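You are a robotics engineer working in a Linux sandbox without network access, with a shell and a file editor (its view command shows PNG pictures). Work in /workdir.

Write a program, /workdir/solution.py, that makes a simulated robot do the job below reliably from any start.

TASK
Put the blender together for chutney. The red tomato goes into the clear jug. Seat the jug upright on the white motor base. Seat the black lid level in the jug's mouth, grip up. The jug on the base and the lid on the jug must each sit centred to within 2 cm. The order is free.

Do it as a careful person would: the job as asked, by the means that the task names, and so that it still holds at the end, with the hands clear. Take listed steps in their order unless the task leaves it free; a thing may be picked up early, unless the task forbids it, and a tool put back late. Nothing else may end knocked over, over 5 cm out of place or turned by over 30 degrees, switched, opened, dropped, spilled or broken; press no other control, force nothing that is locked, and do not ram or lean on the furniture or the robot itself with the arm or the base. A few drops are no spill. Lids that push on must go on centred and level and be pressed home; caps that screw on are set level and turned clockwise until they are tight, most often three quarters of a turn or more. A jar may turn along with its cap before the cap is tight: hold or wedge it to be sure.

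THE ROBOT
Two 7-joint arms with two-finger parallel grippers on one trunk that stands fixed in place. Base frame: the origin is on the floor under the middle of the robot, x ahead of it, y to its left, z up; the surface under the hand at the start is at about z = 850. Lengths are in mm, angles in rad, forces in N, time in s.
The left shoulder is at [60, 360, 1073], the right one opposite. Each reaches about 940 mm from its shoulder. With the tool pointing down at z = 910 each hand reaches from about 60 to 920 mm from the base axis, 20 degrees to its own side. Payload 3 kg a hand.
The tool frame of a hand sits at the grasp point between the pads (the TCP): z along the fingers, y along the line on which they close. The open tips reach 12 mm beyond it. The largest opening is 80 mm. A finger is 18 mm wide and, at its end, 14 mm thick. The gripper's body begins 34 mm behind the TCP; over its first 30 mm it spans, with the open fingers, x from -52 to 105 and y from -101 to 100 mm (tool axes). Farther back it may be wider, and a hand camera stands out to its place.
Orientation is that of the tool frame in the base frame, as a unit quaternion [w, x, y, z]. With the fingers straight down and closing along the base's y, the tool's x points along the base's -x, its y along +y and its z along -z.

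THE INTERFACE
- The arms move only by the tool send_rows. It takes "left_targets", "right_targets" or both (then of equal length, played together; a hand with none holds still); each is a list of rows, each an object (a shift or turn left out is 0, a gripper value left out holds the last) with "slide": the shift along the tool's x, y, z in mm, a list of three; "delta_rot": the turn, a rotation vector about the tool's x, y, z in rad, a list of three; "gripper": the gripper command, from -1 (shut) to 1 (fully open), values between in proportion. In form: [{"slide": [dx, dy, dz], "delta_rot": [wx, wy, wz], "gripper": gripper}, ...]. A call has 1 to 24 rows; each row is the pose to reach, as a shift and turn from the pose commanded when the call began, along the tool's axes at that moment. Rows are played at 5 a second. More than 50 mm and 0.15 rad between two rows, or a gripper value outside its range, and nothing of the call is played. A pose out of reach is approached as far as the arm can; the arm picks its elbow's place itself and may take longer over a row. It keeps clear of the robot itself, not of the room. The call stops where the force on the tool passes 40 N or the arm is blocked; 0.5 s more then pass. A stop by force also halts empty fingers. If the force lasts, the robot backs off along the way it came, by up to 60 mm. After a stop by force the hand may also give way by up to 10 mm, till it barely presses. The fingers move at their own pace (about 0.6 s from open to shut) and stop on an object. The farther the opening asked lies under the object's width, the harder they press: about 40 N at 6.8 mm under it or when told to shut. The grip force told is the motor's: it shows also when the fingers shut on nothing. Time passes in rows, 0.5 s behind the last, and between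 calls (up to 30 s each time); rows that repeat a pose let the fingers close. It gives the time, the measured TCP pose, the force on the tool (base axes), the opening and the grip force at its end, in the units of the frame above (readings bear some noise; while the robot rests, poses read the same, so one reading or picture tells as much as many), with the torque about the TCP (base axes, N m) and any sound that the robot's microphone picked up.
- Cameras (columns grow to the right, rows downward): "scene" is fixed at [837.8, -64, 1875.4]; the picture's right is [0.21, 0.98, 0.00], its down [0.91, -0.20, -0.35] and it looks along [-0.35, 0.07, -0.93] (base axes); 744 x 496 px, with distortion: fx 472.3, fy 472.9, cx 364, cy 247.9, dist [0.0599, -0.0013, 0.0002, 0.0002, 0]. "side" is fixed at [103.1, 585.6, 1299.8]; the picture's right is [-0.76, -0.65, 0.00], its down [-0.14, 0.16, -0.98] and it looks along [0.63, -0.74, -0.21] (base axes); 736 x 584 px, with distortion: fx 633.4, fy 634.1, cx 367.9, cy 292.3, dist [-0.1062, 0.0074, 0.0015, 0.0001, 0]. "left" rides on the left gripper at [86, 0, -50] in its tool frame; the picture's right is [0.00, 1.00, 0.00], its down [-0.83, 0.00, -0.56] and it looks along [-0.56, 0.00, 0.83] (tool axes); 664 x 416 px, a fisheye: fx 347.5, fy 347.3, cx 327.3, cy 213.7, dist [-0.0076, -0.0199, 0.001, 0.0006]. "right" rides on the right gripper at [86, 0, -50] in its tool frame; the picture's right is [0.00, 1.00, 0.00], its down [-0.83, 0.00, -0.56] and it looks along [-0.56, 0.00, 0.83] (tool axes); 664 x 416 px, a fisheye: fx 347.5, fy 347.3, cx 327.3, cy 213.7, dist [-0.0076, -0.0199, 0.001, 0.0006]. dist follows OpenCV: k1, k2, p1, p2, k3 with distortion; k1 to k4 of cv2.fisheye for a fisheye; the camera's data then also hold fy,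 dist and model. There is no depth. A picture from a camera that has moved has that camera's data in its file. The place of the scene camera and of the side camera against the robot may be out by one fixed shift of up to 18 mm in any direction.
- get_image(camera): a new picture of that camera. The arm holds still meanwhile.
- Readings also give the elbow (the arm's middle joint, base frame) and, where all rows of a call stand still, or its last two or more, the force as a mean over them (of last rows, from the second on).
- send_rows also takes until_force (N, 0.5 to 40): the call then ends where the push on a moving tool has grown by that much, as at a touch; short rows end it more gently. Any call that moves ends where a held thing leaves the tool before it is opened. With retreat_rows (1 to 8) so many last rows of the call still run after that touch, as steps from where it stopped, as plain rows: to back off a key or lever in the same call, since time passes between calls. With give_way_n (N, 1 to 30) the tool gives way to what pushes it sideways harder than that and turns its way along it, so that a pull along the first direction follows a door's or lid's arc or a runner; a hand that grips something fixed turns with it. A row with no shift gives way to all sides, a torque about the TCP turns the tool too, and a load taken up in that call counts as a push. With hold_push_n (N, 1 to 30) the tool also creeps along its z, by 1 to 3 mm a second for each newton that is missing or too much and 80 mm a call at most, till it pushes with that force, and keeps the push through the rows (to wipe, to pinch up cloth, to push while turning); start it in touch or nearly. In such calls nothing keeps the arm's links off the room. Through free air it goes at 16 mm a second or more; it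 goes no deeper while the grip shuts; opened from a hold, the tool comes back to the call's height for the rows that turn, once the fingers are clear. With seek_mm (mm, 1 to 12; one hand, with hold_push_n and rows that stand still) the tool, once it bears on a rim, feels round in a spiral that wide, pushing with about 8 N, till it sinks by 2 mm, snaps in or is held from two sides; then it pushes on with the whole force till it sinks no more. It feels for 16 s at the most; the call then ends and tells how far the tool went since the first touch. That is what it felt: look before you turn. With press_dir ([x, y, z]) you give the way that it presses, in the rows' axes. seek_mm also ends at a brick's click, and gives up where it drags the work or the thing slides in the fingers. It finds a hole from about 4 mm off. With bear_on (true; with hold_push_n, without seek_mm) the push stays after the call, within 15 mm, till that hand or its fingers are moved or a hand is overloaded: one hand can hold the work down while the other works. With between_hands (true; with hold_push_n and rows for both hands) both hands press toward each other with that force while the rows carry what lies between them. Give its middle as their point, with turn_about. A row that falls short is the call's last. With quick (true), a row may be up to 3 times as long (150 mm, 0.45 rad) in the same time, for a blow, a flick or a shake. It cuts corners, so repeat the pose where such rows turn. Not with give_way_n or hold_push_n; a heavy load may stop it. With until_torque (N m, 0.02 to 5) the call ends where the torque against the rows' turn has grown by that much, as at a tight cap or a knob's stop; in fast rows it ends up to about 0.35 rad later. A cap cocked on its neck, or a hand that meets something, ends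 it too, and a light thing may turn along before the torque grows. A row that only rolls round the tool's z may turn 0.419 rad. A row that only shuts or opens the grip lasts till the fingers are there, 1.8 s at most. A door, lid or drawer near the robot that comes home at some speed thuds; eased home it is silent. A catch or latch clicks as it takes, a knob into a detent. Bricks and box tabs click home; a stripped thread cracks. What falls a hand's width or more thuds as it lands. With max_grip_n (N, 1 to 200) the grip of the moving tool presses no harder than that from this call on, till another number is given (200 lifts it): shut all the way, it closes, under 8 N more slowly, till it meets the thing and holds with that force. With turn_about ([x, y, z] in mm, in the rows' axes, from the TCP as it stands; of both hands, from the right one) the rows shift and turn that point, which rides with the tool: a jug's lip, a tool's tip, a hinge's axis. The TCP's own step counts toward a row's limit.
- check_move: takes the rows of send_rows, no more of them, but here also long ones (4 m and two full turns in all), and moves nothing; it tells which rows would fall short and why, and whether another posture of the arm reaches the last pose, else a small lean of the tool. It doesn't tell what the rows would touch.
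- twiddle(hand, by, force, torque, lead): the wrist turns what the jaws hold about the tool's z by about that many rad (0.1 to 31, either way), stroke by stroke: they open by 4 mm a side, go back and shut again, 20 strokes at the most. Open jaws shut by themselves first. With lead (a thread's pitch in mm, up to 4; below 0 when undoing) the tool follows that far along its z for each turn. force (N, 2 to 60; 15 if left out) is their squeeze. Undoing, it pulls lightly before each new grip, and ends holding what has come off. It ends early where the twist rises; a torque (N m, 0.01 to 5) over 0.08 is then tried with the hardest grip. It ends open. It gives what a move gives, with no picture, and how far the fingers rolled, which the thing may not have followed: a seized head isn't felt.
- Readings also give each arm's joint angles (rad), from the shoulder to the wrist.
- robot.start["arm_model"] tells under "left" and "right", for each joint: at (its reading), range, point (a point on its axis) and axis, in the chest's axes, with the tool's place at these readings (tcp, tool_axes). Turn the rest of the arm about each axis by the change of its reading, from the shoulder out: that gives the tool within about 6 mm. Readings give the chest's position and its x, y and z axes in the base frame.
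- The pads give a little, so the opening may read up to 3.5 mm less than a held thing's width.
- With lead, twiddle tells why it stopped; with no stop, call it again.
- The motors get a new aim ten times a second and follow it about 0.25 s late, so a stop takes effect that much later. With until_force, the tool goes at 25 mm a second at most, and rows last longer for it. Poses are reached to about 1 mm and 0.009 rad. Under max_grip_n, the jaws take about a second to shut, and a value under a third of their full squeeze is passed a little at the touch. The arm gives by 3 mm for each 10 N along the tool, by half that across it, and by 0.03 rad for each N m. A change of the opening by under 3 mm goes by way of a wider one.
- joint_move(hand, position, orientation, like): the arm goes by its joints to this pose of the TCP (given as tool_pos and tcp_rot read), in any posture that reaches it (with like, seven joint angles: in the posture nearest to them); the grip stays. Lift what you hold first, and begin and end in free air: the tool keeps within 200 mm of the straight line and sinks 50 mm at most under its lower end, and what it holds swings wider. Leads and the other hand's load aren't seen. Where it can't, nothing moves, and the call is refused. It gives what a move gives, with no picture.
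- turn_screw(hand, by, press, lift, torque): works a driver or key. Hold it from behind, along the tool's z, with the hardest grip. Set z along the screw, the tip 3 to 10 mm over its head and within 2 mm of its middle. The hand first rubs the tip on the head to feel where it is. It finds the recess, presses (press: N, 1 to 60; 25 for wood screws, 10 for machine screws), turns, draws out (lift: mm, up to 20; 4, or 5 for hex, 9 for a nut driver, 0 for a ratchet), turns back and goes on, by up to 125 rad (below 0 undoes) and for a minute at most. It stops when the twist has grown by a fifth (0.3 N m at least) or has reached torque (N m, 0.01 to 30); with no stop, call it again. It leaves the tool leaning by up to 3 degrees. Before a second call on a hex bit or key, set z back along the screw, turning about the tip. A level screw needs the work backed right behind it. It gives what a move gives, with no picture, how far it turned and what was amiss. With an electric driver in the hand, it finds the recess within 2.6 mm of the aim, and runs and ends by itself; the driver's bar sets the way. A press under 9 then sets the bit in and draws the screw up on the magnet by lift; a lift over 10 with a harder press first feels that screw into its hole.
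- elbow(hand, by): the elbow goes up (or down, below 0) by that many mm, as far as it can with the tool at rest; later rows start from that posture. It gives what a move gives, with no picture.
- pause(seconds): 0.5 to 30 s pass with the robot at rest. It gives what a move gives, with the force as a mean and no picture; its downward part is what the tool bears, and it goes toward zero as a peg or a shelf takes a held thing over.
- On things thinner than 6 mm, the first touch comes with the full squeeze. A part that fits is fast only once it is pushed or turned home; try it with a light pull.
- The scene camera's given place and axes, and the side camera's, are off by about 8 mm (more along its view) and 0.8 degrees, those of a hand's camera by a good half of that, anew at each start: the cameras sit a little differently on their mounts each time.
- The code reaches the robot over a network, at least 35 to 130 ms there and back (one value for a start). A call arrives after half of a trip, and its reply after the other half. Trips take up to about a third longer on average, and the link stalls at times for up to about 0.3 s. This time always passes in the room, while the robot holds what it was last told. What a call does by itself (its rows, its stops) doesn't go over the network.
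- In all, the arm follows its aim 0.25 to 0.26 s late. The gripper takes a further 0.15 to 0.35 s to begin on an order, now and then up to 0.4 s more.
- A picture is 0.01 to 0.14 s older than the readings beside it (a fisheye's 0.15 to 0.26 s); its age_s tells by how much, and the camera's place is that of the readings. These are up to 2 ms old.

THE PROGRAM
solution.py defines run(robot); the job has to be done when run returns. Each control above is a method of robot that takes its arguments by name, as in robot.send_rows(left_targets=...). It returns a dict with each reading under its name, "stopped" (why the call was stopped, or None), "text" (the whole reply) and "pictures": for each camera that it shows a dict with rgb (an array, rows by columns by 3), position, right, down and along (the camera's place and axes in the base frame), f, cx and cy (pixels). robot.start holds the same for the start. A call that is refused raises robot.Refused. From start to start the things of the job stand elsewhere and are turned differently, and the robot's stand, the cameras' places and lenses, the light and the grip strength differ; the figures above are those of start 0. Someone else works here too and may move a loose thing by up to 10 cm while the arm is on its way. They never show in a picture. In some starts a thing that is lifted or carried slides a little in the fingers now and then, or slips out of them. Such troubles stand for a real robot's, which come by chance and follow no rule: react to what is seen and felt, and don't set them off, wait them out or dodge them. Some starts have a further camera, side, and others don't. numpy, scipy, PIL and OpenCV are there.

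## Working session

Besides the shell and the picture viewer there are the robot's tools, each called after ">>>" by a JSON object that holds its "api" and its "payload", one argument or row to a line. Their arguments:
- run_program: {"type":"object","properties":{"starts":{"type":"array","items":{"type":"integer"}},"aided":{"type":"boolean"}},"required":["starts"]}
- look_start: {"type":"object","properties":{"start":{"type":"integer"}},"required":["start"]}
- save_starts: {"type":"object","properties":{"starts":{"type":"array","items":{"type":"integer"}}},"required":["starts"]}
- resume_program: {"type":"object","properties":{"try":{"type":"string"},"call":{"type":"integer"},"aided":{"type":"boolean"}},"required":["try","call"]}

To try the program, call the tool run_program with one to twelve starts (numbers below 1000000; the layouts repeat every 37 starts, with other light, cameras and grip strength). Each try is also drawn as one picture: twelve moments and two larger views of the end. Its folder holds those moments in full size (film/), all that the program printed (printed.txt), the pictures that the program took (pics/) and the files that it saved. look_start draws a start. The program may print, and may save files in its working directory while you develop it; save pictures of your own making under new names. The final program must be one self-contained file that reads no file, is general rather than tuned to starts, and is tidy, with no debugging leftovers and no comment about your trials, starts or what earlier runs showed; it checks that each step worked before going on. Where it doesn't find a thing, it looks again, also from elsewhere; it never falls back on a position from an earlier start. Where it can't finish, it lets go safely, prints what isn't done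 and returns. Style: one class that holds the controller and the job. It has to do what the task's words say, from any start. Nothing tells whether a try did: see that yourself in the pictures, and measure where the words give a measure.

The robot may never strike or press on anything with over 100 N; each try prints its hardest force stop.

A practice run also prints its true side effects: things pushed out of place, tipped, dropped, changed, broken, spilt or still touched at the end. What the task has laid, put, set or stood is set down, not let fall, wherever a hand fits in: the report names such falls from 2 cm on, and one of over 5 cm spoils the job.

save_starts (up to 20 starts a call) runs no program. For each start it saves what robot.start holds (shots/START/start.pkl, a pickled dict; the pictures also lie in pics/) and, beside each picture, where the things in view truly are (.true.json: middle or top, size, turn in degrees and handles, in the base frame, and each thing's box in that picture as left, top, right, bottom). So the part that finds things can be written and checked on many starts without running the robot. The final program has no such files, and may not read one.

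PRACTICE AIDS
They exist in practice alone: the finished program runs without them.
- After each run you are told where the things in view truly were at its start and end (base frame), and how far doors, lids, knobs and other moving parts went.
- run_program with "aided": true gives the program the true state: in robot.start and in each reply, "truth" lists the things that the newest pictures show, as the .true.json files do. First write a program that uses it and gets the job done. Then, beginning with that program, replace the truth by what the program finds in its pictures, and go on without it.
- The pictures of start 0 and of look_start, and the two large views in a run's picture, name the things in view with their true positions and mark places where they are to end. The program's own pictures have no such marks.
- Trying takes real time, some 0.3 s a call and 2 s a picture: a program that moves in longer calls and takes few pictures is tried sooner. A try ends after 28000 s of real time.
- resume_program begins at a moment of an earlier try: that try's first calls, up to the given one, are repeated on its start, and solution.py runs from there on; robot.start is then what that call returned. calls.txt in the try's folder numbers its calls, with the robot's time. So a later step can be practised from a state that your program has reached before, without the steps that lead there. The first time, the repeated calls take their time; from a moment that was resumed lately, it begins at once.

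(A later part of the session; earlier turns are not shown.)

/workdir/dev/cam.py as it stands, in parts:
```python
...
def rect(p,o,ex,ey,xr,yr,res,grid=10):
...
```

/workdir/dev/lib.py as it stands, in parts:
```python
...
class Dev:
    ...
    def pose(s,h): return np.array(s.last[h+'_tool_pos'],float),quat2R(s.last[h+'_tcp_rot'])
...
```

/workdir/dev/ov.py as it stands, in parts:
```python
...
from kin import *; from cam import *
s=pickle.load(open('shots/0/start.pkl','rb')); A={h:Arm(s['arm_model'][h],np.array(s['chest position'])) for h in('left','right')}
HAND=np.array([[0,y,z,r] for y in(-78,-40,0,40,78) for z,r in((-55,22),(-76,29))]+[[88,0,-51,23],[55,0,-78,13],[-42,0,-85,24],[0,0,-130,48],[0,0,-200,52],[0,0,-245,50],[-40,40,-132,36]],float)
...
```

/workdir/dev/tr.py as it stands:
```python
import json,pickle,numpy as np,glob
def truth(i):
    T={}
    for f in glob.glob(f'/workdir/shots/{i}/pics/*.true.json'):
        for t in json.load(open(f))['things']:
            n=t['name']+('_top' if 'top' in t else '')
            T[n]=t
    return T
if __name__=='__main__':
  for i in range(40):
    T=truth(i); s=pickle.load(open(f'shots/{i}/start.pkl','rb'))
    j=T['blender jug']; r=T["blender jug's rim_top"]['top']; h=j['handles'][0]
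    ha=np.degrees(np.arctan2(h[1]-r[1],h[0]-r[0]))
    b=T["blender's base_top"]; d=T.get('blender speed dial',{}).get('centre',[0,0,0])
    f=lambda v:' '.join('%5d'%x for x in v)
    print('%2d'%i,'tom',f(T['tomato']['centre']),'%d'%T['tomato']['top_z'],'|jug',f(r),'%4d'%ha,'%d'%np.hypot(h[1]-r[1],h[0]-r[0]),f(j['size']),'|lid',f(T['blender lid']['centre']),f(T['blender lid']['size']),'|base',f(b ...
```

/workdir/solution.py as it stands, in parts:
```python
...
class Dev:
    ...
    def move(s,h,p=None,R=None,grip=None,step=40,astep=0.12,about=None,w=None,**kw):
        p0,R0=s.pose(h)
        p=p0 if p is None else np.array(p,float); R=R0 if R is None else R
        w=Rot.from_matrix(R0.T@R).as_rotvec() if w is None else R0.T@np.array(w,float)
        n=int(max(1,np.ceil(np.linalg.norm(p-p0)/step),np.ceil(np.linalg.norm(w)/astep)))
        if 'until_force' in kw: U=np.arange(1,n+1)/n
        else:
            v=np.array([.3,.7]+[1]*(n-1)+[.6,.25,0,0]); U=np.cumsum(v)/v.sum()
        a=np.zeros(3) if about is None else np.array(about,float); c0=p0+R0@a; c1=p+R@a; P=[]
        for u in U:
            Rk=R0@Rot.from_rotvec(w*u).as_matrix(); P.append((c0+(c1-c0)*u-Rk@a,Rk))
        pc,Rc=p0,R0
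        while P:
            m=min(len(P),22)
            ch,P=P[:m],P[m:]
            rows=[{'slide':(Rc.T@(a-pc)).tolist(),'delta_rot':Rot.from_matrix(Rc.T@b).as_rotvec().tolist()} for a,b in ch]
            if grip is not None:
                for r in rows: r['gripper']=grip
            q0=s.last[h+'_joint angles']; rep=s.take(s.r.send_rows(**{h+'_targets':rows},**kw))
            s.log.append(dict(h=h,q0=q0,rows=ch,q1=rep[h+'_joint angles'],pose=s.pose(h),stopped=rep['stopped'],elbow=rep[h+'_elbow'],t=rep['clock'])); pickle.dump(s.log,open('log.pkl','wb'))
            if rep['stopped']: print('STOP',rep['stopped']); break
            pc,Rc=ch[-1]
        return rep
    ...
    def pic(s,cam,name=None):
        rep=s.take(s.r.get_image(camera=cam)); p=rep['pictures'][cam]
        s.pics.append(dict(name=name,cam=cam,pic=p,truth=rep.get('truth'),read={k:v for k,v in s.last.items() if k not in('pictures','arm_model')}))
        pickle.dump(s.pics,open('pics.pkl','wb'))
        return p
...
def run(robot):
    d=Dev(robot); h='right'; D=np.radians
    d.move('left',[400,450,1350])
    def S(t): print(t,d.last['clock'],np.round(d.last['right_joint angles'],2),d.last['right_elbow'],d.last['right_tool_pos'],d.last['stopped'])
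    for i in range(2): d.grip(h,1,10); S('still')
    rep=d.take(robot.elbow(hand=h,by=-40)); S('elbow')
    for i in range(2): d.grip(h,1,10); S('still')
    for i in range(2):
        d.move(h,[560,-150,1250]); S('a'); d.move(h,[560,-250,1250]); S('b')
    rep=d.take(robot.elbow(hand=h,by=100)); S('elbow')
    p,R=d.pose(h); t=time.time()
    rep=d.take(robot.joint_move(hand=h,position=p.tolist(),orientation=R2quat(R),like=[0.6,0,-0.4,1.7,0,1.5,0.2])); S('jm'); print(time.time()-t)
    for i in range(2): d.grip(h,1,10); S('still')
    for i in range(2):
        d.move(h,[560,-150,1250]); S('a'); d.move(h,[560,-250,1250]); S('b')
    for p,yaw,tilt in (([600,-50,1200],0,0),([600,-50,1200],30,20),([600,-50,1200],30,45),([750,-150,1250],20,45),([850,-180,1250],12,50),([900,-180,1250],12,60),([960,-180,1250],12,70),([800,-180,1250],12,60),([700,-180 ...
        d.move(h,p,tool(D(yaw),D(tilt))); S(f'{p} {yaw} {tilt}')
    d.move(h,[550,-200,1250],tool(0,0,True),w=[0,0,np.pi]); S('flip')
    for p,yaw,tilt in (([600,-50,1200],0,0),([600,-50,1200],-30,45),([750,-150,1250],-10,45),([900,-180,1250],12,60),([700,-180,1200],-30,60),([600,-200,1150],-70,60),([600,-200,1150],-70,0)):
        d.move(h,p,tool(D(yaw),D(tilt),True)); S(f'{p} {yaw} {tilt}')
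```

View /workdir/viz/a.png

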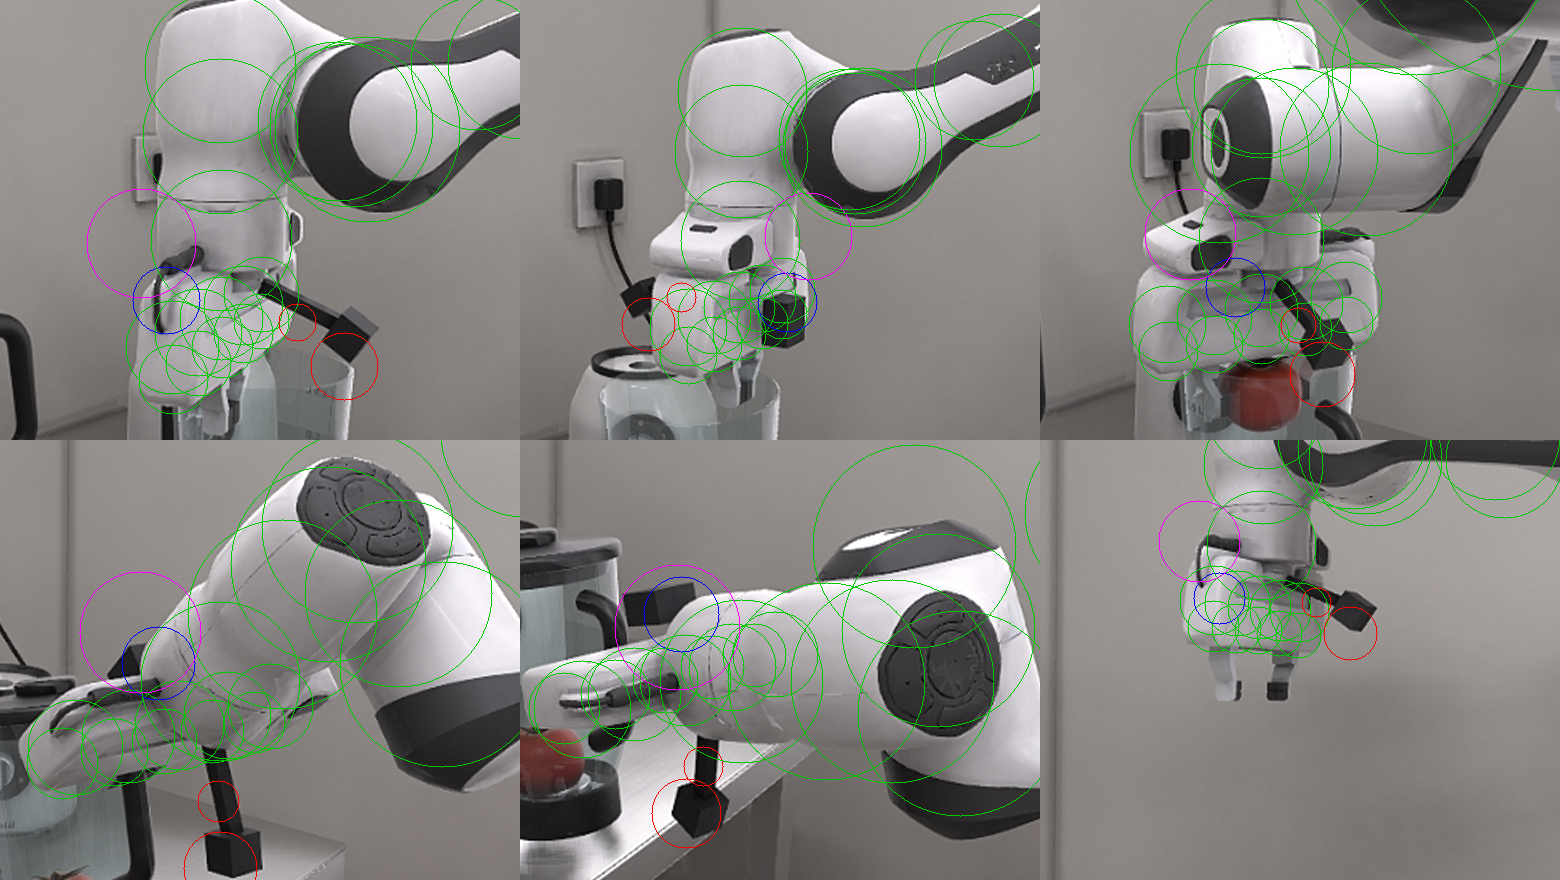

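```bash
cd /workdir; cat > dev/p1_head.py <<'E'
"""Puts the blender together: tomato into the jug, jug onto the motor base, lid into the jug.

Lengths are in mm and angles in rad, in the robot's base frame. A hand pose is a vector
(x, y, z, yaw, lean, roll): yaw is the side on which the hand camera stands, lean tips the fingers
from straight down toward that side, and roll tips the line on which they close.
"""
import cv2
import numpy as np
from scipy.optimize import least_squares
from scipy.spatial.transform import Rotation

X, Y, Z = np.eye(3)
DEG = np.pi / 180
HANDS = ("right", "left")

# Sizes of the things; heights count from the surface that a thing stands on.
COUNTER = 850.0
TOMATO_RADIUS, TOMATO_MIDDLE = 32.0, 26.0
JUG_HEIGHT, RIM_RADIUS, WALL_RADIUS, WALL_TAPER = 205.0, 70.0, 67.5, 2.5 * DEG
BASE_HEIGHT = 150.0
LID_RADIUS, LID_TOP, LID_PLUG = 72.0, 25.0, 12.0
E
cat > dev/p2_geo.py <<'E'


# ---------------------------------------------------------------- poses and arm geometry

def wrap(angle):
    return (angle + np.pi) % (2 * np.pi) - np.pi


def heading(angle):
    """Level unit vectors at these angles."""
    return np.stack([np.cos(angle), np.sin(angle), np.zeros_like(angle, float)], -1)


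def turn(axis, angle):
    """Rotation matrices about one unit axis, for any array of angles."""
    k = np.cross(np.eye(3), axis)
    angle = np.asarray(angle, float)[..., None, None]
    return np.eye(3) + np.sin(angle) * k + (1 - np.cos(angle)) * (k @ k)


def make_pose(point, yaw, lean=0.0, roll=0.0):
    point = np.asarray(point, float)
    return np.stack(np.broadcast_arrays(*np.moveaxis(point, -1, 0), yaw, lean, roll), -1)


def shifted(pose, shift):
    shift = np.asarray(shift, float)
    return pose + np.concatenate([shift, np.zeros_like(shift)], -1)


def at_height(pose, z):
    return shifted(pose, (z - pose[..., 2:3]) * Z)


def tool_axes(pose):
    """The tool's axes, as the columns of a matrix."""
    return turn(Z, pose[..., 3]) @ turn(X, pose[..., 5]) @ turn(Y, -pose[..., 4]) * [1, -1, -1]


def pose_of(point, axes):
    roll = np.arcsin(np.clip(-axes[2, 1], -1, 1))
    yaw = np.arctan2(axes[0, 1], -axes[1, 1])
    fingers = (turn(Z, yaw) @ turn(X, roll)).T @ axes[:, 2]
    return make_pose(point, yaw, np.arctan2(fingers[0], -fingers[2]), roll)


def forward(arm, joints):
    """TCP, tool axes, joint points and joint axes for a batch of postures."""
    rot, shift = np.tile(np.eye(3), (len(joints), 1, 1)), np.zeros((len(joints), 3))
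    points, axes = [], []
    for k, (point, axis) in enumerate(zip(arm["points"], arm["axes"])):
        points.append(rot @ point + shift)
        axes.append(rot @ axis)
        rot = rot @ turn(axis, joints[:, k] - arm["at"][k])
        shift = points[-1] - rot @ point
    return rot @ arm["tcp"] + shift, rot @ arm["tool"], np.stack(points, 1), np.stack(axes, 1)


def follow(arm, joints, point, axes, steps):
    """Moves postures to tool poses by the least joint motion, as the arm's own control does."""
    for _ in range(steps):
        tcp, tool, points, joint_axes = forward(arm, joints)
        jacobian = np.concatenate([np.cross(joint_axes, tcp[:, None] - points) / 1000, joint_axes], 2)
        twist = Rotation.from_matrix(axes @ tool.transpose(0, 2, 1)).as_rotvec()
        error = np.concatenate([(point - tcp) / 1000, twist], 1)
        normal = jacobian.transpose(0, 2, 1) @ jacobian + 1e-4 * np.eye(6)
        step = (jacobian @ np.linalg.solve(normal, error[..., None]))[..., 0]
        step /= np.maximum(1, np.abs(step).max(1, keepdims=True) / 0.5)
        joints = np.clip(joints + step, arm["low"], arm["high"])
    return joints


# Spheres (x, y, z, radius) in the tool frame: open fingers, body, cameras, wrist.
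FINGER_SPHERES = 4
HAND_SPHERES = np.array(
    [[0, side * y, z, r] for side in (-1, 1) for y, z, r in ((46, 0, 11), (54, -22, 12))]
    + [[0, y, z, r] for y in (-80, -40, 0, 40, 80) for z, r in ((-54, 20), (-78, 28))]
    + [[94, 0, -62, 25], [58, 0, -88, 13], [-46, 0, -70, 22], [0, 0, -130, 48], [0, 0, -200, 52],
       [0, 0, -245, 50], [-40, 40, -132, 34], [40, -40, -132, 34]], float)
ARM_RADII = np.array([65, 65, 64, 64, 62, 60, 48, 48, 58, 58.0])


def body_spheres(arm, joints, load=None):
    """Centres and radii of spheres that cover hand and arm, then those of the load."""
    tcp, tool, points, axes = forward(arm, joints)
    elbow, wrist = points[:, 3], points[:, 4]
    forearm = axes[:, 4] * np.sign(np.sum(axes[:, 4] * (wrist - elbow), 1, keepdims=True))
    links = [points[:, 2], (points[:, 1] + points[:, 2]) / 2, elbow + 35 * axes[:, 3],
             elbow - 35 * axes[:, 3], wrist - 330 * forearm, wrist - 230 * forearm]
    links += [wrist - back * forearm + side * axes[:, 5]
              for back, side in ((110, 45), (110, -45), (0, 50), (0, -50))]
    to_base = tool.transpose(0, 2, 1)
    centres = [tcp[:, None] + HAND_SPHERES[:, :3] @ to_base, np.stack(links, 1)]
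    radii = [HAND_SPHERES[:, 3], ARM_RADII]
    if load is not None:
        centres.append(tcp[:, None] + load[..., :3] @ to_base)
        radii.append(load[0, :, 3])
    return np.concatenate(centres, 1), np.concatenate(radii), tcp


def clearance(centres, radii, columns):
    """Least gap between spheres and upright cylinders (x, y, radius, top), for each cylinder."""
    beside = np.hypot(centres[..., 0, None] - columns[:, 0], centres[..., 1, None] - columns[:, 1])
    beside, above = beside - columns[:, 2], centres[..., 2, None] - columns[:, 3]
    gap = np.hypot(np.maximum(beside, 0), np.maximum(above, 0)) + np.minimum(np.maximum(beside, above), 0)
    return (gap - radii[:, None]).min(1)


def grid(*values):
    """All combinations of the values, as flat arrays."""
    return [g.ravel() for g in np.meshgrid(*[np.asarray(v, float) for v in values], indexing="ij")]
E
cat > dev/kettle_probe.py <<'E'
import sys,pickle; sys.path.insert(0,'dev')
from cam import *; from tr import truth
ims=[]
for i in [1,15,11,23,21,17,18,36]:
    s=pickle.load(open(f'shots/{i}/start.pkl','rb')); p=s['pictures']['scene']
    ang=np.radians(truth(i)['blender jug']['yaw']); ex=np.array([np.cos(ang),np.sin(ang),0]); ey=np.array([-np.sin(ang),np.cos(ang),0])
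    ims.append(rect(p,[0,0,850],-ey,ex,(-450,600),(400,1200),2.2,grid=50))
cv2.imwrite('viz/a.png',np.vstack([np.hstack(ims[:4]),np.hstack(ims[4:])])[...,::-1])
E
python3 dev/kettle_probe.py
```

```text
(no output)
```

View /workdir/viz/a.png

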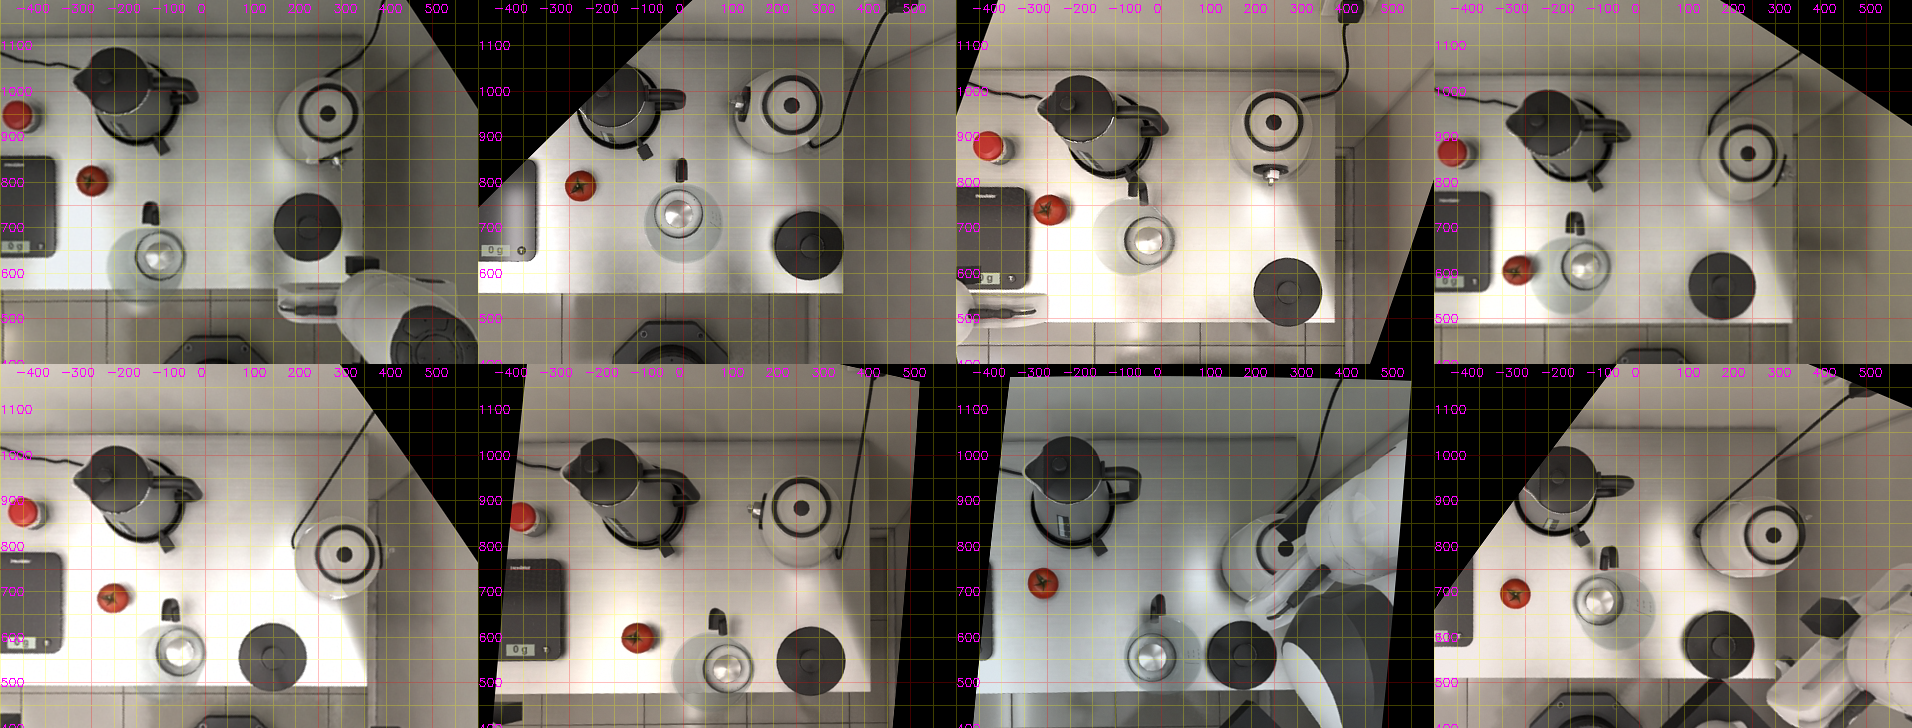

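```bash
cd /workdir; cat > dev/p4_ctl.py <<'E'


class BlenderJob:
    """Drives the two arms and does the job."""

    def __init__(self, robot):
        self.robot = robot
        self.reading = robot.start
        self.things = {}
        chest, chest_axes = np.array(robot.start["chest position"]), np.array(robot.start["chest axes"])
        self.arms, self.home, self.roomy = {}, {}, []
        for hand in HANDS:
            model = robot.start["arm_model"][hand]
            axes = np.array(model["axis"]) @ chest_axes
            low, high = np.array(model["range"]).T
            self.arms[hand] = dict(
                at=np.array(model["at"]), low=low, high=high,
                points=chest + np.array(model["point"]) @ chest_axes,
                axes=axes / np.linalg.norm(axes, axis=1, keepdims=True),
                tcp=chest + np.array(model["tcp"]) @ chest_axes,
                tool=Rotation.from_matrix((np.array(model["tool_axes"]) @ chest_axes).T).as_matrix())
            centres, radii, _ = body_spheres(self.arms[hand], self.joints(hand)[None])
            self.roomy += [(*c[:2], r) for c, r in zip(centres[0], radii)]
            self.roomy.append((*self.shoulder(hand)[:2], 100.0))

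    # ------------------------------------------------------------ readings and motion

    def call(self, name, **arguments):
        reply = getattr(self.robot, name)(**arguments)
        if "clock" in reply:
            self.reading = reply
        return reply

    def joints(self, hand):
        return np.array(self.reading[f"{hand}_joint angles"], float)

    def shoulder(self, hand):
        return self.arms[hand]["points"][0]

    def frame(self, hand):
        """The measured TCP and tool axes."""
        w, x, y, z = self.reading[f"{hand}_tcp_rot"]
        return np.array(self.reading[f"{hand}_tool_pos"], float), Rotation.from_quat([x, y, z, w]).as_matrix()

    def pose(self, hand):
        return pose_of(*self.frame(hand))

    def opening(self, hand):
        return self.reading[f"{hand}_opening"]

    def push(self, hand):
        """The mean upward force on the resting tool; a load makes it negative."""
        return self.call("pause", seconds=1.0)[f"{hand}_contact_force"][2]

    def send(self, hand, poses, **options):
        point, axes = self.frame(hand)
        twists = Rotation.from_matrix(axes.T @ tool_axes(poses)).as_rotvec()
        rows = [{"slide": slide.tolist(), "delta_rot": twist.tolist()}
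                for slide, twist in zip((poses[:, :3] - point) @ axes, twists)]
        return self.call("send_rows", **{f"{hand}_targets": rows}, **options)["stopped"]

    def span(self, hand, goal):
        start = self.pose(hand)
        way = goal - start
        way[3] = wrap(way[3])
        return start, way

    def move(self, hand, goal, step=36.0):
        """Goes to a pose in a straight line, easing in and out; tells whether it arrived."""
        for _ in range(8):
            start, way = self.span(hand, goal)
            length = max(np.linalg.norm(way[:3]), 330 * np.abs(way[3:]).sum()) / step
            pieces = max(1, np.ceil(length / 18))
            pace = np.array([0.3, 0.7] + [1] * int(length / pieces) + [0.6, 0.25, 0, 0])
            if self.send(hand, start + np.outer(np.cumsum(pace) / pace.sum() / pieces, way)):
                return False
            if pieces == 1:
                return np.linalg.norm(self.pose(hand)[:3] - goal[:3]) < 10
        return False

    def feel(self, hand, goal, force, step=3.0):
        """Creeps toward a pose; tells whether the tool met something on the way."""
        for _ in range(8):
            start, way = self.span(hand, goal)
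            count = max(1, int(np.ceil(np.linalg.norm(way[:3]) / step)))
            shares = np.minimum(np.arange(1, min(count + 2, 24) + 1) / count, 1)
            if self.send(hand, start + np.outer(shares, way), until_force=force):
                return True
            if shares[-1] == 1:
                break
        return False

    def bear_down(self, hand, force):
        """From a touch, sinks until the tool presses down with this force."""
        for _ in range(8):
            missing = force - self.push(hand)
            if missing < 1.5:
                return True
            pose = shifted(self.pose(hand), -min(0.3 + missing / 5, 2.5) * Z)
            self.send(hand, np.array([pose] * 3))
        return False

    def grip(self, hand, opening, force=200):
        rows = [{"gripper": opening / 40 - 1}] * (7 if force < 200 else 3)
        self.call("send_rows", **{f"{hand}_targets": rows}, max_grip_n=force)

    def swing(self, hand, pose, joints):
        """Goes by the joints to a pose in free air, in the given posture."""
        x, y, z, w = Rotation.from_matrix(tool_axes(pose)).as_quat()
        try:
            reply = self.call("joint_move", hand=hand, position=pose[:3].tolist(),
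                              orientation=[w, x, y, z], like=joints.tolist())
        except self.robot.Refused as e:
            print('refused', e)
            return False
        return not reply["stopped"]

    # ------------------------------------------------------------ planning

    def columns(self, without=()):
        """The things as upright cylinders (x, y, radius, top), each with its thing's name."""
        found = []
        for name, thing in self.things.items():
            if name in without:
                continue
            for reach, radius, top in SHAPES[name]:
                x, y, z = thing["at"] + reach * heading(thing.get("handle", 0.0))
                found.append((x, y, radius, z + top))
        return np.array(found).reshape(-1, 4)

    def strain(self, hand, joints, columns, room, load=None):
        """The cost of postures: near things, near joint limits, or outside the room known free."""
        arm = self.arms[hand]
        centres, radii, _ = body_spheres(arm, joints, load)
        cost = np.zeros(len(joints))
        if len(columns):
            cost += ((np.maximum(0, 28 - clearance(centres, radii, columns).min(1)) / 12) ** 3)
        bulk = slice(FINGER_SPHERES, len(HAND_SPHERES) + len(ARM_RADII))
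        low = (centres[:, bulk, 2] - radii[bulk]).min(1) - COUNTER
        cost += (np.maximum(0, 22 - low) / 8) ** 3
        beyond = (centres[..., :2] @ COMPASS.T + radii[:, None] - room).max((1, 2))
        cost += (np.maximum(0, beyond) / 55) ** 3
        slack = np.minimum(joints - arm["low"], arm["high"] - joints).min(1)
        cost += (np.maximum(0, 0.5 - slack) / 0.22) ** 3
        return cost + (np.maximum(0, 1.0 - joints[:, 3]) / 0.2) ** 3

    def seeds(self, hand, first, swivel):
        """Postures from which to solve for these poses, the elbow swung aside by swivel."""
        arm = self.arms[hand]
        sense = np.sign(arm["axes"][:, 2])
        aim, rest = first[:, :3] - self.shoulder(hand), arm["tcp"] - self.shoulder(hand)
        bearing = np.arctan2(aim[:, 1], aim[:, 0])
        rest_turn = np.arctan2(rest[1], rest[0]) - pose_of(arm["tcp"], arm["tool"])[3]
        joints = np.tile([0, 0.3, 0, 1.7, 0, 1.2, 0], (len(first), 1))
        joints[:, 0], joints[:, 2] = (bearing + swivel) * sense[0], -swivel * sense[2]
        middle = (arm["low"][6] + arm["high"][6]) / 2
        joints[:, 6] = middle + wrap(arm["at"][6] + (first[:, 3] - bearing + rest_turn) * sense[6] - middle)
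        return np.clip(joints, arm["low"], arm["high"])

    def in_reach(self, hand, routes):
        aim = routes[..., :3] - self.shoulder(hand)
        fingers = tool_axes(routes)[..., 2]
        aim = aim - 207 * fingers
        along = np.sum(aim * fingers, -1)
        across = np.linalg.norm(aim - along[..., None] * fingers, axis=-1)
        return (np.hypot(along, across - 88) < 716).all(1)

    def plan(self, hands, routes, costs, columns, loads=None, carried=(), here=False):
        """Plays routes (n, poses, 6) on the arm model and gives the best, or None.

        columns holds the obstacles of each leg. loads are spheres that ride in the tool frame on
        the legs in carried. The routes begin from a posture of choice, or from the present one.
        """
        discs = np.array(self.roomy + [c[:3] for c in self.columns()])
        room = (discs[:, :2] @ COMPASS.T + discs[:, 2:]).max(0)
        best = None
        for hand in hands:
            arm, now = self.arms[hand], self.joints(hand)
            index, swivel = grid(np.flatnonzero(self.in_reach(hand, routes)), [0] if here else [-0.9, 0, 0.9])
            index = index.astype(int)
            if not len(index):
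                continue
            first = routes[index, 0]
            joints = np.tile(now, (len(index), 1))
            cost = np.zeros(len(index))
            if not here:
                joints = follow(arm, self.seeds(hand, first, swivel), first[:, :3], tool_axes(first), 12)
                for share in np.linspace(0.15, 1, 7):
                    cost = np.maximum(cost, self.strain(hand, now + share * (joints - now), self.columns(), room))
            entry = joints
            for leg in range(routes.shape[1] - 1):
                way = routes[index, leg + 1] - routes[index, leg]
                count = int(np.ceil(max(np.linalg.norm(way[:, :3], axis=1).max() / 45, np.abs(way[:, 3:]).max() / 0.25, 1)))
                for share in np.arange(1, count + 1) / count:
                    pose = routes[index, leg] + share * (routes[index, leg + 1] - routes[index, leg])
                    joints = follow(arm, joints, pose[:, :3], tool_axes(pose), 3)
                    missed = np.linalg.norm(forward(arm, joints)[0] - pose[:, :3], axis=1) > 3
                    load = loads[index] if leg in carried else None
                    cost = np.maximum(cost, self.strain(hand, joints, columns[leg], room, load) + 1e3 * missed)
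                    keep = cost + costs[index] < (best["cost"] if best else WORST_COST)
                    index, joints, entry, cost = index[keep], joints[keep], entry[keep], cost[keep]
                    if not len(index):
                        break
                if not len(index):
                    break
            if len(index):
                total = cost + costs[index] + 0.03 * np.abs(entry - now).sum(1)
                k = np.argmin(total)
                if best is None or total[k] < best["cost"]:
                    best = dict(hand=hand, route=routes[index[k]], joints=entry[k], cost=total[k], index=index[k], last=joints[k])
        return best
E
cat >> dev/p1_head.py <<'E'

# Upright cylinders that cover each thing: (offset toward its handle, radius, height).
SHAPES = {
    "tomato": [(0, 34, 60)],
    "jug": [(0, 72, 206), (100, 20, 188)],
    "lid": [(0, 74, 26), (0, 28, 40)],
    "base": [(0, 104, 110), (0, 76, 132), (0, 58, 150)],
    "kettle": [(0, 92, 60), (0, 80, 225), (0, 20, 248), (105, 26, 212), (-75, 22, 215)],
    "timer": [(0, 34, 66)],
}
COMPASS = np.stack([np.cos(np.arange(24) * 15 * DEG), np.sin(np.arange(24) * 15 * DEG)], 1)
WORST_COST = 25.0
E
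cat > dev/proto.py <<'E'

    # ---- routes
    def tomato_plan(self):
        tom, jug = self.things["tomato"]["at"] + TOMATO_MIDDLE * Z, self.things["jug"]["at"]
        rim = jug[2] + JUG_HEIGHT
        best=None
        for lean0, lean1 in ((0,0),(20,0),(-20,0),(20,20),(-20,-20),(32,32)):
            yaw, change = grid(np.arange(0, 360, 15) * DEG, np.arange(-90, 91, 30) * DEG)
            grasp = make_pose(tom, yaw, lean0*DEG)
            over = make_pose([jug[0], jug[1], rim + 55], yaw + change, lean1*DEG)
            routes = np.stack([at_height(grasp, rim + 75), grasp, at_height(grasp, rim + 55), over, at_height(over, rim+20)], 1)
            c = self.columns(["tomato"])
            p = self.plan(HANDS, routes, 0.15*np.abs(change) + (abs(lean0)+abs(lean1))/25, [c]*4)
            if p and (best is None or p['cost']<best['cost']): best=p
            if best and best['cost']<1.5: break
        return best

    def jug_plan(self, leans=(0, 15, 25, 35, 42, 49, 55)):
        jug, base = self.things["jug"], self.things["base"]["at"]
        best=None
        for lean in np.array(leans)*DEG:
            bias=(lean/(28*DEG))**2
            if best and best['cost']<bias: break
            yaw, side, change = grid(np.arange(0, 360, 15) * DEG, [-1, 1], np.arange(-120, 121, 15) * DEG)
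            ok = np.abs(wrap(yaw + side*np.pi/2 - jug["handle"])) > 35*DEG
            yaw, side, change = yaw[ok], side[ok], change[ok]
            depth = min(18, 34*np.cos(lean) - 16*np.sin(lean) - 4)
            def hold(foot, yaw): return make_pose(foot + WALL_RADIUS*heading(yaw + side*np.pi/2) + (JUG_HEIGHT-depth)*Z, yaw, lean, -side*WALL_TAPER)
            grasp, seat = hold(jug["at"], yaw), hold(base + BASE_HEIGHT*Z, yaw+change)
            over = shifted(seat, 30*Z)
            routes = np.stack([shifted(grasp, 110*Z), grasp, at_height(grasp, over[:,2:3]), over, seat], 1)
            ring=np.c_[44*heading(np.arange(8)*np.pi/4)+9*Z,np.full(8,9.)]
            sph=np.vstack([ring,[[0,0,85,64],[0,0,150,70],[108,0,100,13],[108,0,165,13]]])
            world=jug["at"]+sph[:,:3]@turn(Z,jug["handle"]).T
            loads=np.concatenate([(world-grasp[:,None,:3])@tool_axes(grasp), np.broadcast_to(sph[:,3:],(len(yaw),len(sph),1))],-1)
            c=self.columns(["jug","tomato"]); c2=self.columns(["jug","tomato","base"])
            p=self.plan(HANDS,routes,bias+0.15*np.abs(change),[c,c2,c,c2],loads,(1,2,3))
            if p and (best is None or p['cost']<best['cost']): best=p; best['side']=side[p['index']]
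        return best

    def lid_plan(self, leans=(0, 15, 25, 35, 42, 49, 55, 62)):
        lid, jug = self.things["lid"]["at"], self.things["jug"]["at"]
        best=None
        for lean in np.array(leans)*DEG:
            bias=(lean/(32*DEG))**2
            if best and best['cost']<bias: break
            yaw, change = grid(np.arange(0, 360, 15) * DEG, np.arange(-135, 136, 15) * DEG)
            up = LID_TOP + 12*np.cos(lean)+9*np.sin(lean)+1.5
            back = 0.5*(12*np.sin(lean)-9*np.cos(lean))*(lean>0.3)
            def hold(foot,yaw): return make_pose(foot+up*Z-back*heading(yaw),yaw,lean)
            grasp, seat = hold(lid,yaw), hold(jug+(JUG_HEIGHT-LID_PLUG)*Z,yaw+change)
            over=shifted(seat,(LID_PLUG+18)*Z)
            routes=np.stack([at_height(grasp,1130),grasp,at_height(grasp,over[:,2:3]),over,seat],1)
            sph=np.c_[60*heading(np.arange(12)*np.pi/6)+13*Z,np.full(12,13.)]
            loads=np.concatenate([(lid+sph[:,:3]-grasp[:,None,:3])@tool_axes(grasp), np.broadcast_to(sph[:,3:],(len(yaw),len(sph),1))],-1)
            c=self.columns(["lid","tomato"]); c2=self.columns(["lid","tomato","jug"])
            p=self.plan(HANDS,routes,bias+0.15*np.abs(change),[c,c,c2,c2],loads,(2,))
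            if p and (best is None or p['cost']<best['cost']): best=p
        return best

    def see(self, *cams):
        for cam in cams:
            rep=self.call('get_image',camera=cam); self.absorb(rep.get('truth',[]))
            self.pics.append(dict(cam=cam,pic=rep['pictures'][cam],truth=dict(self.T),read={k:v for k,v in rep.items() if k not in('pictures','truth')})); pickle.dump(self.pics,open('pics.pkl','wb'))
    def absorb(self,truth):
        for t in truth: self.T[t['name']+('_top' if 'top' in t else '')]=t
        T=self.T; th=self.things
        th['tomato']=dict(at=np.array(T['tomato']['centre'])-26*Z)
        a,b=np.array(T['blender jug_top']['top']),np.array(T["blender jug's rim_top"]['top']); u=(b-a)/np.linalg.norm(b-a)
        th['jug']=dict(at=a-22*u,up=u,handle=T['blender jug']['yaw']*DEG)
        th['lid']=dict(at=np.array(T['blender lid']['centre'])-19*Z)
        th['base']=dict(at=np.array(T["blender's base_top"]['top'])-150*Z)
        if 'kettle' in T:
            k=T['kettle']; a=k['yaw']*DEG; c=np.array(k['handles'][0])-108*heading(a); c[2]=850; th['kettle']=dict(at=c,handle=a)
    def st(self,h,tag):
        l=self.reading; p=self.pose(h); print(tag,'t',l['clock'],p[:3].round(1),(p[3:]/DEG).round(1),'F',l[h+'_contact_force'],'T',l[h+'_ft_torque'],'op',l[h+'_opening'],'J',self.joints(h).round(2),(l['stopped'] or '')[:70],l.get('heard',''))
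    def show(self,n):
        if n=='jug': j=self.things['jug']; print('   jug',j['at'].round(1),(j['up'][:2]/DEG).round(1),round(j['handle']/DEG))
        else: t=self.T['blender lid']; print('   lid',t['centre'],t['tilt'],t['foot_top_z'])
    def tell(self,p):
        print('plan',p['hand'],round(p['cost'],2),(p['route'][1,3:]/DEG).round(),(p['route'][-1,3:]/DEG).round(),p['joints'].round(2),p['last'].round(2))
    def park(self,h):
        pose=make_pose(self.shoulder(h)*[1,.9,0]+[340,0,1320],np.pi); q=follow(self.arms[h],self.seeds(h,pose[None],0),pose[None,:3],tool_axes(pose[None]),15)[0]; self.swing(h,pose,q)
    def do_tomato(self):
        p=self.tomato_plan(); self.tell(p); h=p['hand']; r=p['route']
        if h=='right': self.park('left')
        self.swing(h,r[0],p['joints']); self.see(h); self.move(h,shifted(r[1],70*Z)); self.see(h); self.feel(h,r[1],5,5); self.grip(h,0,15); self.st(h,'tomato')
        self.move(h,r[2]); self.see(h); self.move(h,r[3]); self.see(h); self.move(h,r[4]); self.feel(h,at_height(r[4],1015),3); self.st(h,'mouth'); self.move(h,shifted(self.pose(h),2*Z)); self.grip(h,80); self.move(h,shifted(r[3],20*Z)); self.see(h); self.park(h)
    def do_jug(self):
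        p=self.jug_plan(); self.tell(p); h=p['hand']; r=p['route']
        self.swing(h,r[0],p['joints']); self.grip(h,46); self.see(h); self.move(h,shifted(r[1],35*Z)); self.see(h); self.feel(h,r[1],5,4); self.st(h,'rim'); self.grip(h,0); self.st(h,'shut'); self.see('scene'); self.show('jug')
        self.move(h,shifted(r[1],20*Z),8); print('weight',self.push(h)); self.st(h,'lifted'); self.see(h,'side'); self.show('jug')
        self.move(h,r[2],25); self.see(h); self.show('jug'); self.move(h,r[3],25); self.st(h,'over'); self.see(h,'scene','side','left'); self.show('jug')
        for k in range(2):
            j=self.things['jug']; tcp,ax=self.frame(h); fix=Rotation.from_rotvec(np.cross(j['up'],Z)).as_matrix()
            goal=pose_of(self.things['base']['at']+(BASE_HEIGHT+12)*Z+fix@(tcp-j['at']),fix@ax)
            self.move(h,goal,10); self.st(h,'aligned'); self.see(h); self.show('jug')
        self.feel(h,shifted(goal,-30*Z),4,2); self.st(h,'touch'); self.bear_down(h,2); self.st(h,'borne'); self.see(h); self.show('jug'); self.grip(h,40); self.move(h,shifted(self.pose(h),45*Z),12); self.st(h,'clear'); self.see(h,'side','scene'); self.show('jug'); print(self.things['base']); self.grip(h,80)
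        q=self.pose(h); self.move(h,at_height(shifted(q,(self.shoulder(h)-q[:3])*0.2),1290)); self.see(h)
    def do_lid(self):
        p=self.lid_plan(); self.tell(p); h=p['hand']; r=p['route']
        self.swing(h,r[0],p['joints']); self.see(h); self.move(h,shifted(r[1],70*Z)); self.see(h); self.move(h,shifted(r[1],22*Z)); self.feel(h,shifted(r[1],-6*Z),3,2); self.st(h,'lid top'); print('planned',r[1,2]); self.move(h,shifted(self.pose(h),1*Z)); self.see('side'); self.grip(h,0); self.st(h,'shut')
        self.move(h,r[2]); self.see(h); self.show('lid'); self.move(h,r[3]); self.st(h,'over'); self.see(h,'side','scene'); self.show('lid')
        off=self.things['jug']['at']-self.things['lid']['at']; off[2]=0; print('off',off)
        self.move(h,shifted(self.pose(h),off),10); self.feel(h,shifted(self.pose(h),-40*Z),3,2); self.st(h,'touch'); self.see(h); self.show('lid'); self.bear_down(h,10); self.st(h,'pressed'); self.see('side'); self.show('lid'); self.show('jug')
        self.move(h,shifted(self.pose(h),2*Z)); self.grip(h,80); self.move(h,shifted(self.pose(h),35*Z),12); self.see(h); q=self.pose(h); self.move(h,at_height(shifted(q,(self.shoulder(h)-q[:3])*0.2),1300)); self.see(h,'side','scene'); self.show('lid'); self.show('jug')

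import pickle,time
def begin(robot):
    np.set_printoptions(suppress=True,linewidth=200)
    j=BlenderJob(robot); j.T={}; j.pics=[]; j.absorb(robot.start['truth']); j.see('left','right','scene'); print(list(j.things)); return j
E
cat > dev/r1.py <<'E'
def run(robot):
    j=begin(robot); j.do_tomato(); j.do_jug(); j.do_lid()
E
cat dev/p1_head.py dev/p2_geo.py dev/p4_ctl.py dev/proto.py dev/r1.py > solution.py
cat > dev/offplan.py <<'E'
import sys,pickle,time,json,glob; sys.path.insert(0,'dev'); sys.path.insert(0,'.')
from solution import *
from tr import truth
np.set_printoptions(suppress=True,linewidth=200)
class R: pass
for i in map(int,sys.argv[1:]):
    r=R(); r.start=pickle.load(open(f'shots/{i}/start.pkl','rb')); j=BlenderJob(r); j.T=truth(i); j.absorb([])
    print(i,'base dist',np.linalg.norm((j.things['base']['at']-j.shoulder('right'))[:2]).round())
    for f in (j.tomato_plan,j.jug_plan,j.lid_plan):
        t=time.time(); p=f()
        if p: print('%.1fs'%(time.time()-t),end=' '); j.tell(p)
        else: print('none')
        if f==j.jug_plan and p: j.things['jug']=dict(at=j.things['base']['at']+150*Z,handle=j.things['jug']['handle']+p['route'][-1,3]-p['route'][1,3])
E
python3 dev/offplan.py 15 0 18 19
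```

```text
15 base dist 894.0
1.0s plan left 4.69 [195.   0.   0.] [195.   0.   0.] [ 0.19  0.67 -0.    0.94  0.    1.53  0.45] [ 0.45  0.71  0.05  1.01 -0.03  1.42  0.76]
0.2s plan right 3.33 [345.  49.   2.] [345.  49.   2.] [ 0.64  0.21 -0.14  1.79 -0.91  0.65 -1.74] [ 0.21  0.7  -0.11  1.05 -0.38  0.62 -2.49]
0.2s plan right 5.29 [330.  55.   0.] [375.  55.   0.] [ 0.19 -0.1   0.04  2.23 -1.28  0.62 -1.42] [ 0.01  0.8   0.32  0.89 -0.22  0.52 -3.15]
0 base dist 793.0
1.1s plan left 4.72 [165.   0.   0.] [165.   0.   0.] [-0.24  0.65  0.81  1.17 -0.45  1.5   0.22] [-0.29  0.35  0.97  1.77 -0.31  1.19  0.51]
0.2s plan right 0.43 [315.  15.   2.] [315.  15.   2.] [ 0.72  0.03 -0.03  1.86 -0.28  1.19 -1.56] [ 0.38  0.52 -0.21  1.11 -0.1   1.34 -2.13]
0.3s plan right 1.4 [315.  35.   0.] [345.  35.   0.] [ 0.52 -0.07 -0.02  2.09 -0.69  1.05 -1.52] [ 0.33  0.51 -0.05  1.13 -0.34  0.99 -2.47]
18 base dist 474.0
1.4s plan right 5.09 [210.   0.   0.] [210.   0.   0.] [-0.69  0.35  0.86  1.59 -0.27  1.33 -0.32] [-0.78 -0.72  0.63  2.6   0.43  1.19 -0.97]
0.8s plan right 0.16 [120.   0.   2.] [120.   0.   2.] [-1.02 -0.67  0.83  2.27  0.45  1.41  0.65] [-1.29 -0.24  0.58  1.99  0.09  1.37  0.3 ]
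2.5s plan right 3.89 [150.  15.   0.] [150.  15.   0.] [-1.53 -0.96  0.67  2.5   0.38  1.71 -0.63] [-1.86 -0.19  0.99  1.72  0.06  1.77 -0.37]
19 base dist 878.0
1.3s plan left 4.68 [180.   0.   0.] [180.   0.   0.] [ 0.27  0.33 -0.01  1.47  0.    1.34  0.27] [ 0.49  0.57  0.08  1.25 -0.04  1.33  0.57]
0.2s plan right 2.5 [330.  42.   2.] [330.  42.   2.] [ 0.65  0.09 -0.07  1.89 -0.81  0.93 -1.59] [ 0.27  0.66 -0.16  1.03 -0.41  0.88 -2.26]
0.3s plan right 3.27 [315.  55.   0.] [360.  55.   0.] [ 0.26 -0.27  0.12  2.39 -1.14  0.94 -1.29] [ 0.07  0.7   0.17  1.03 -0.48  0.5  -2.69]
```

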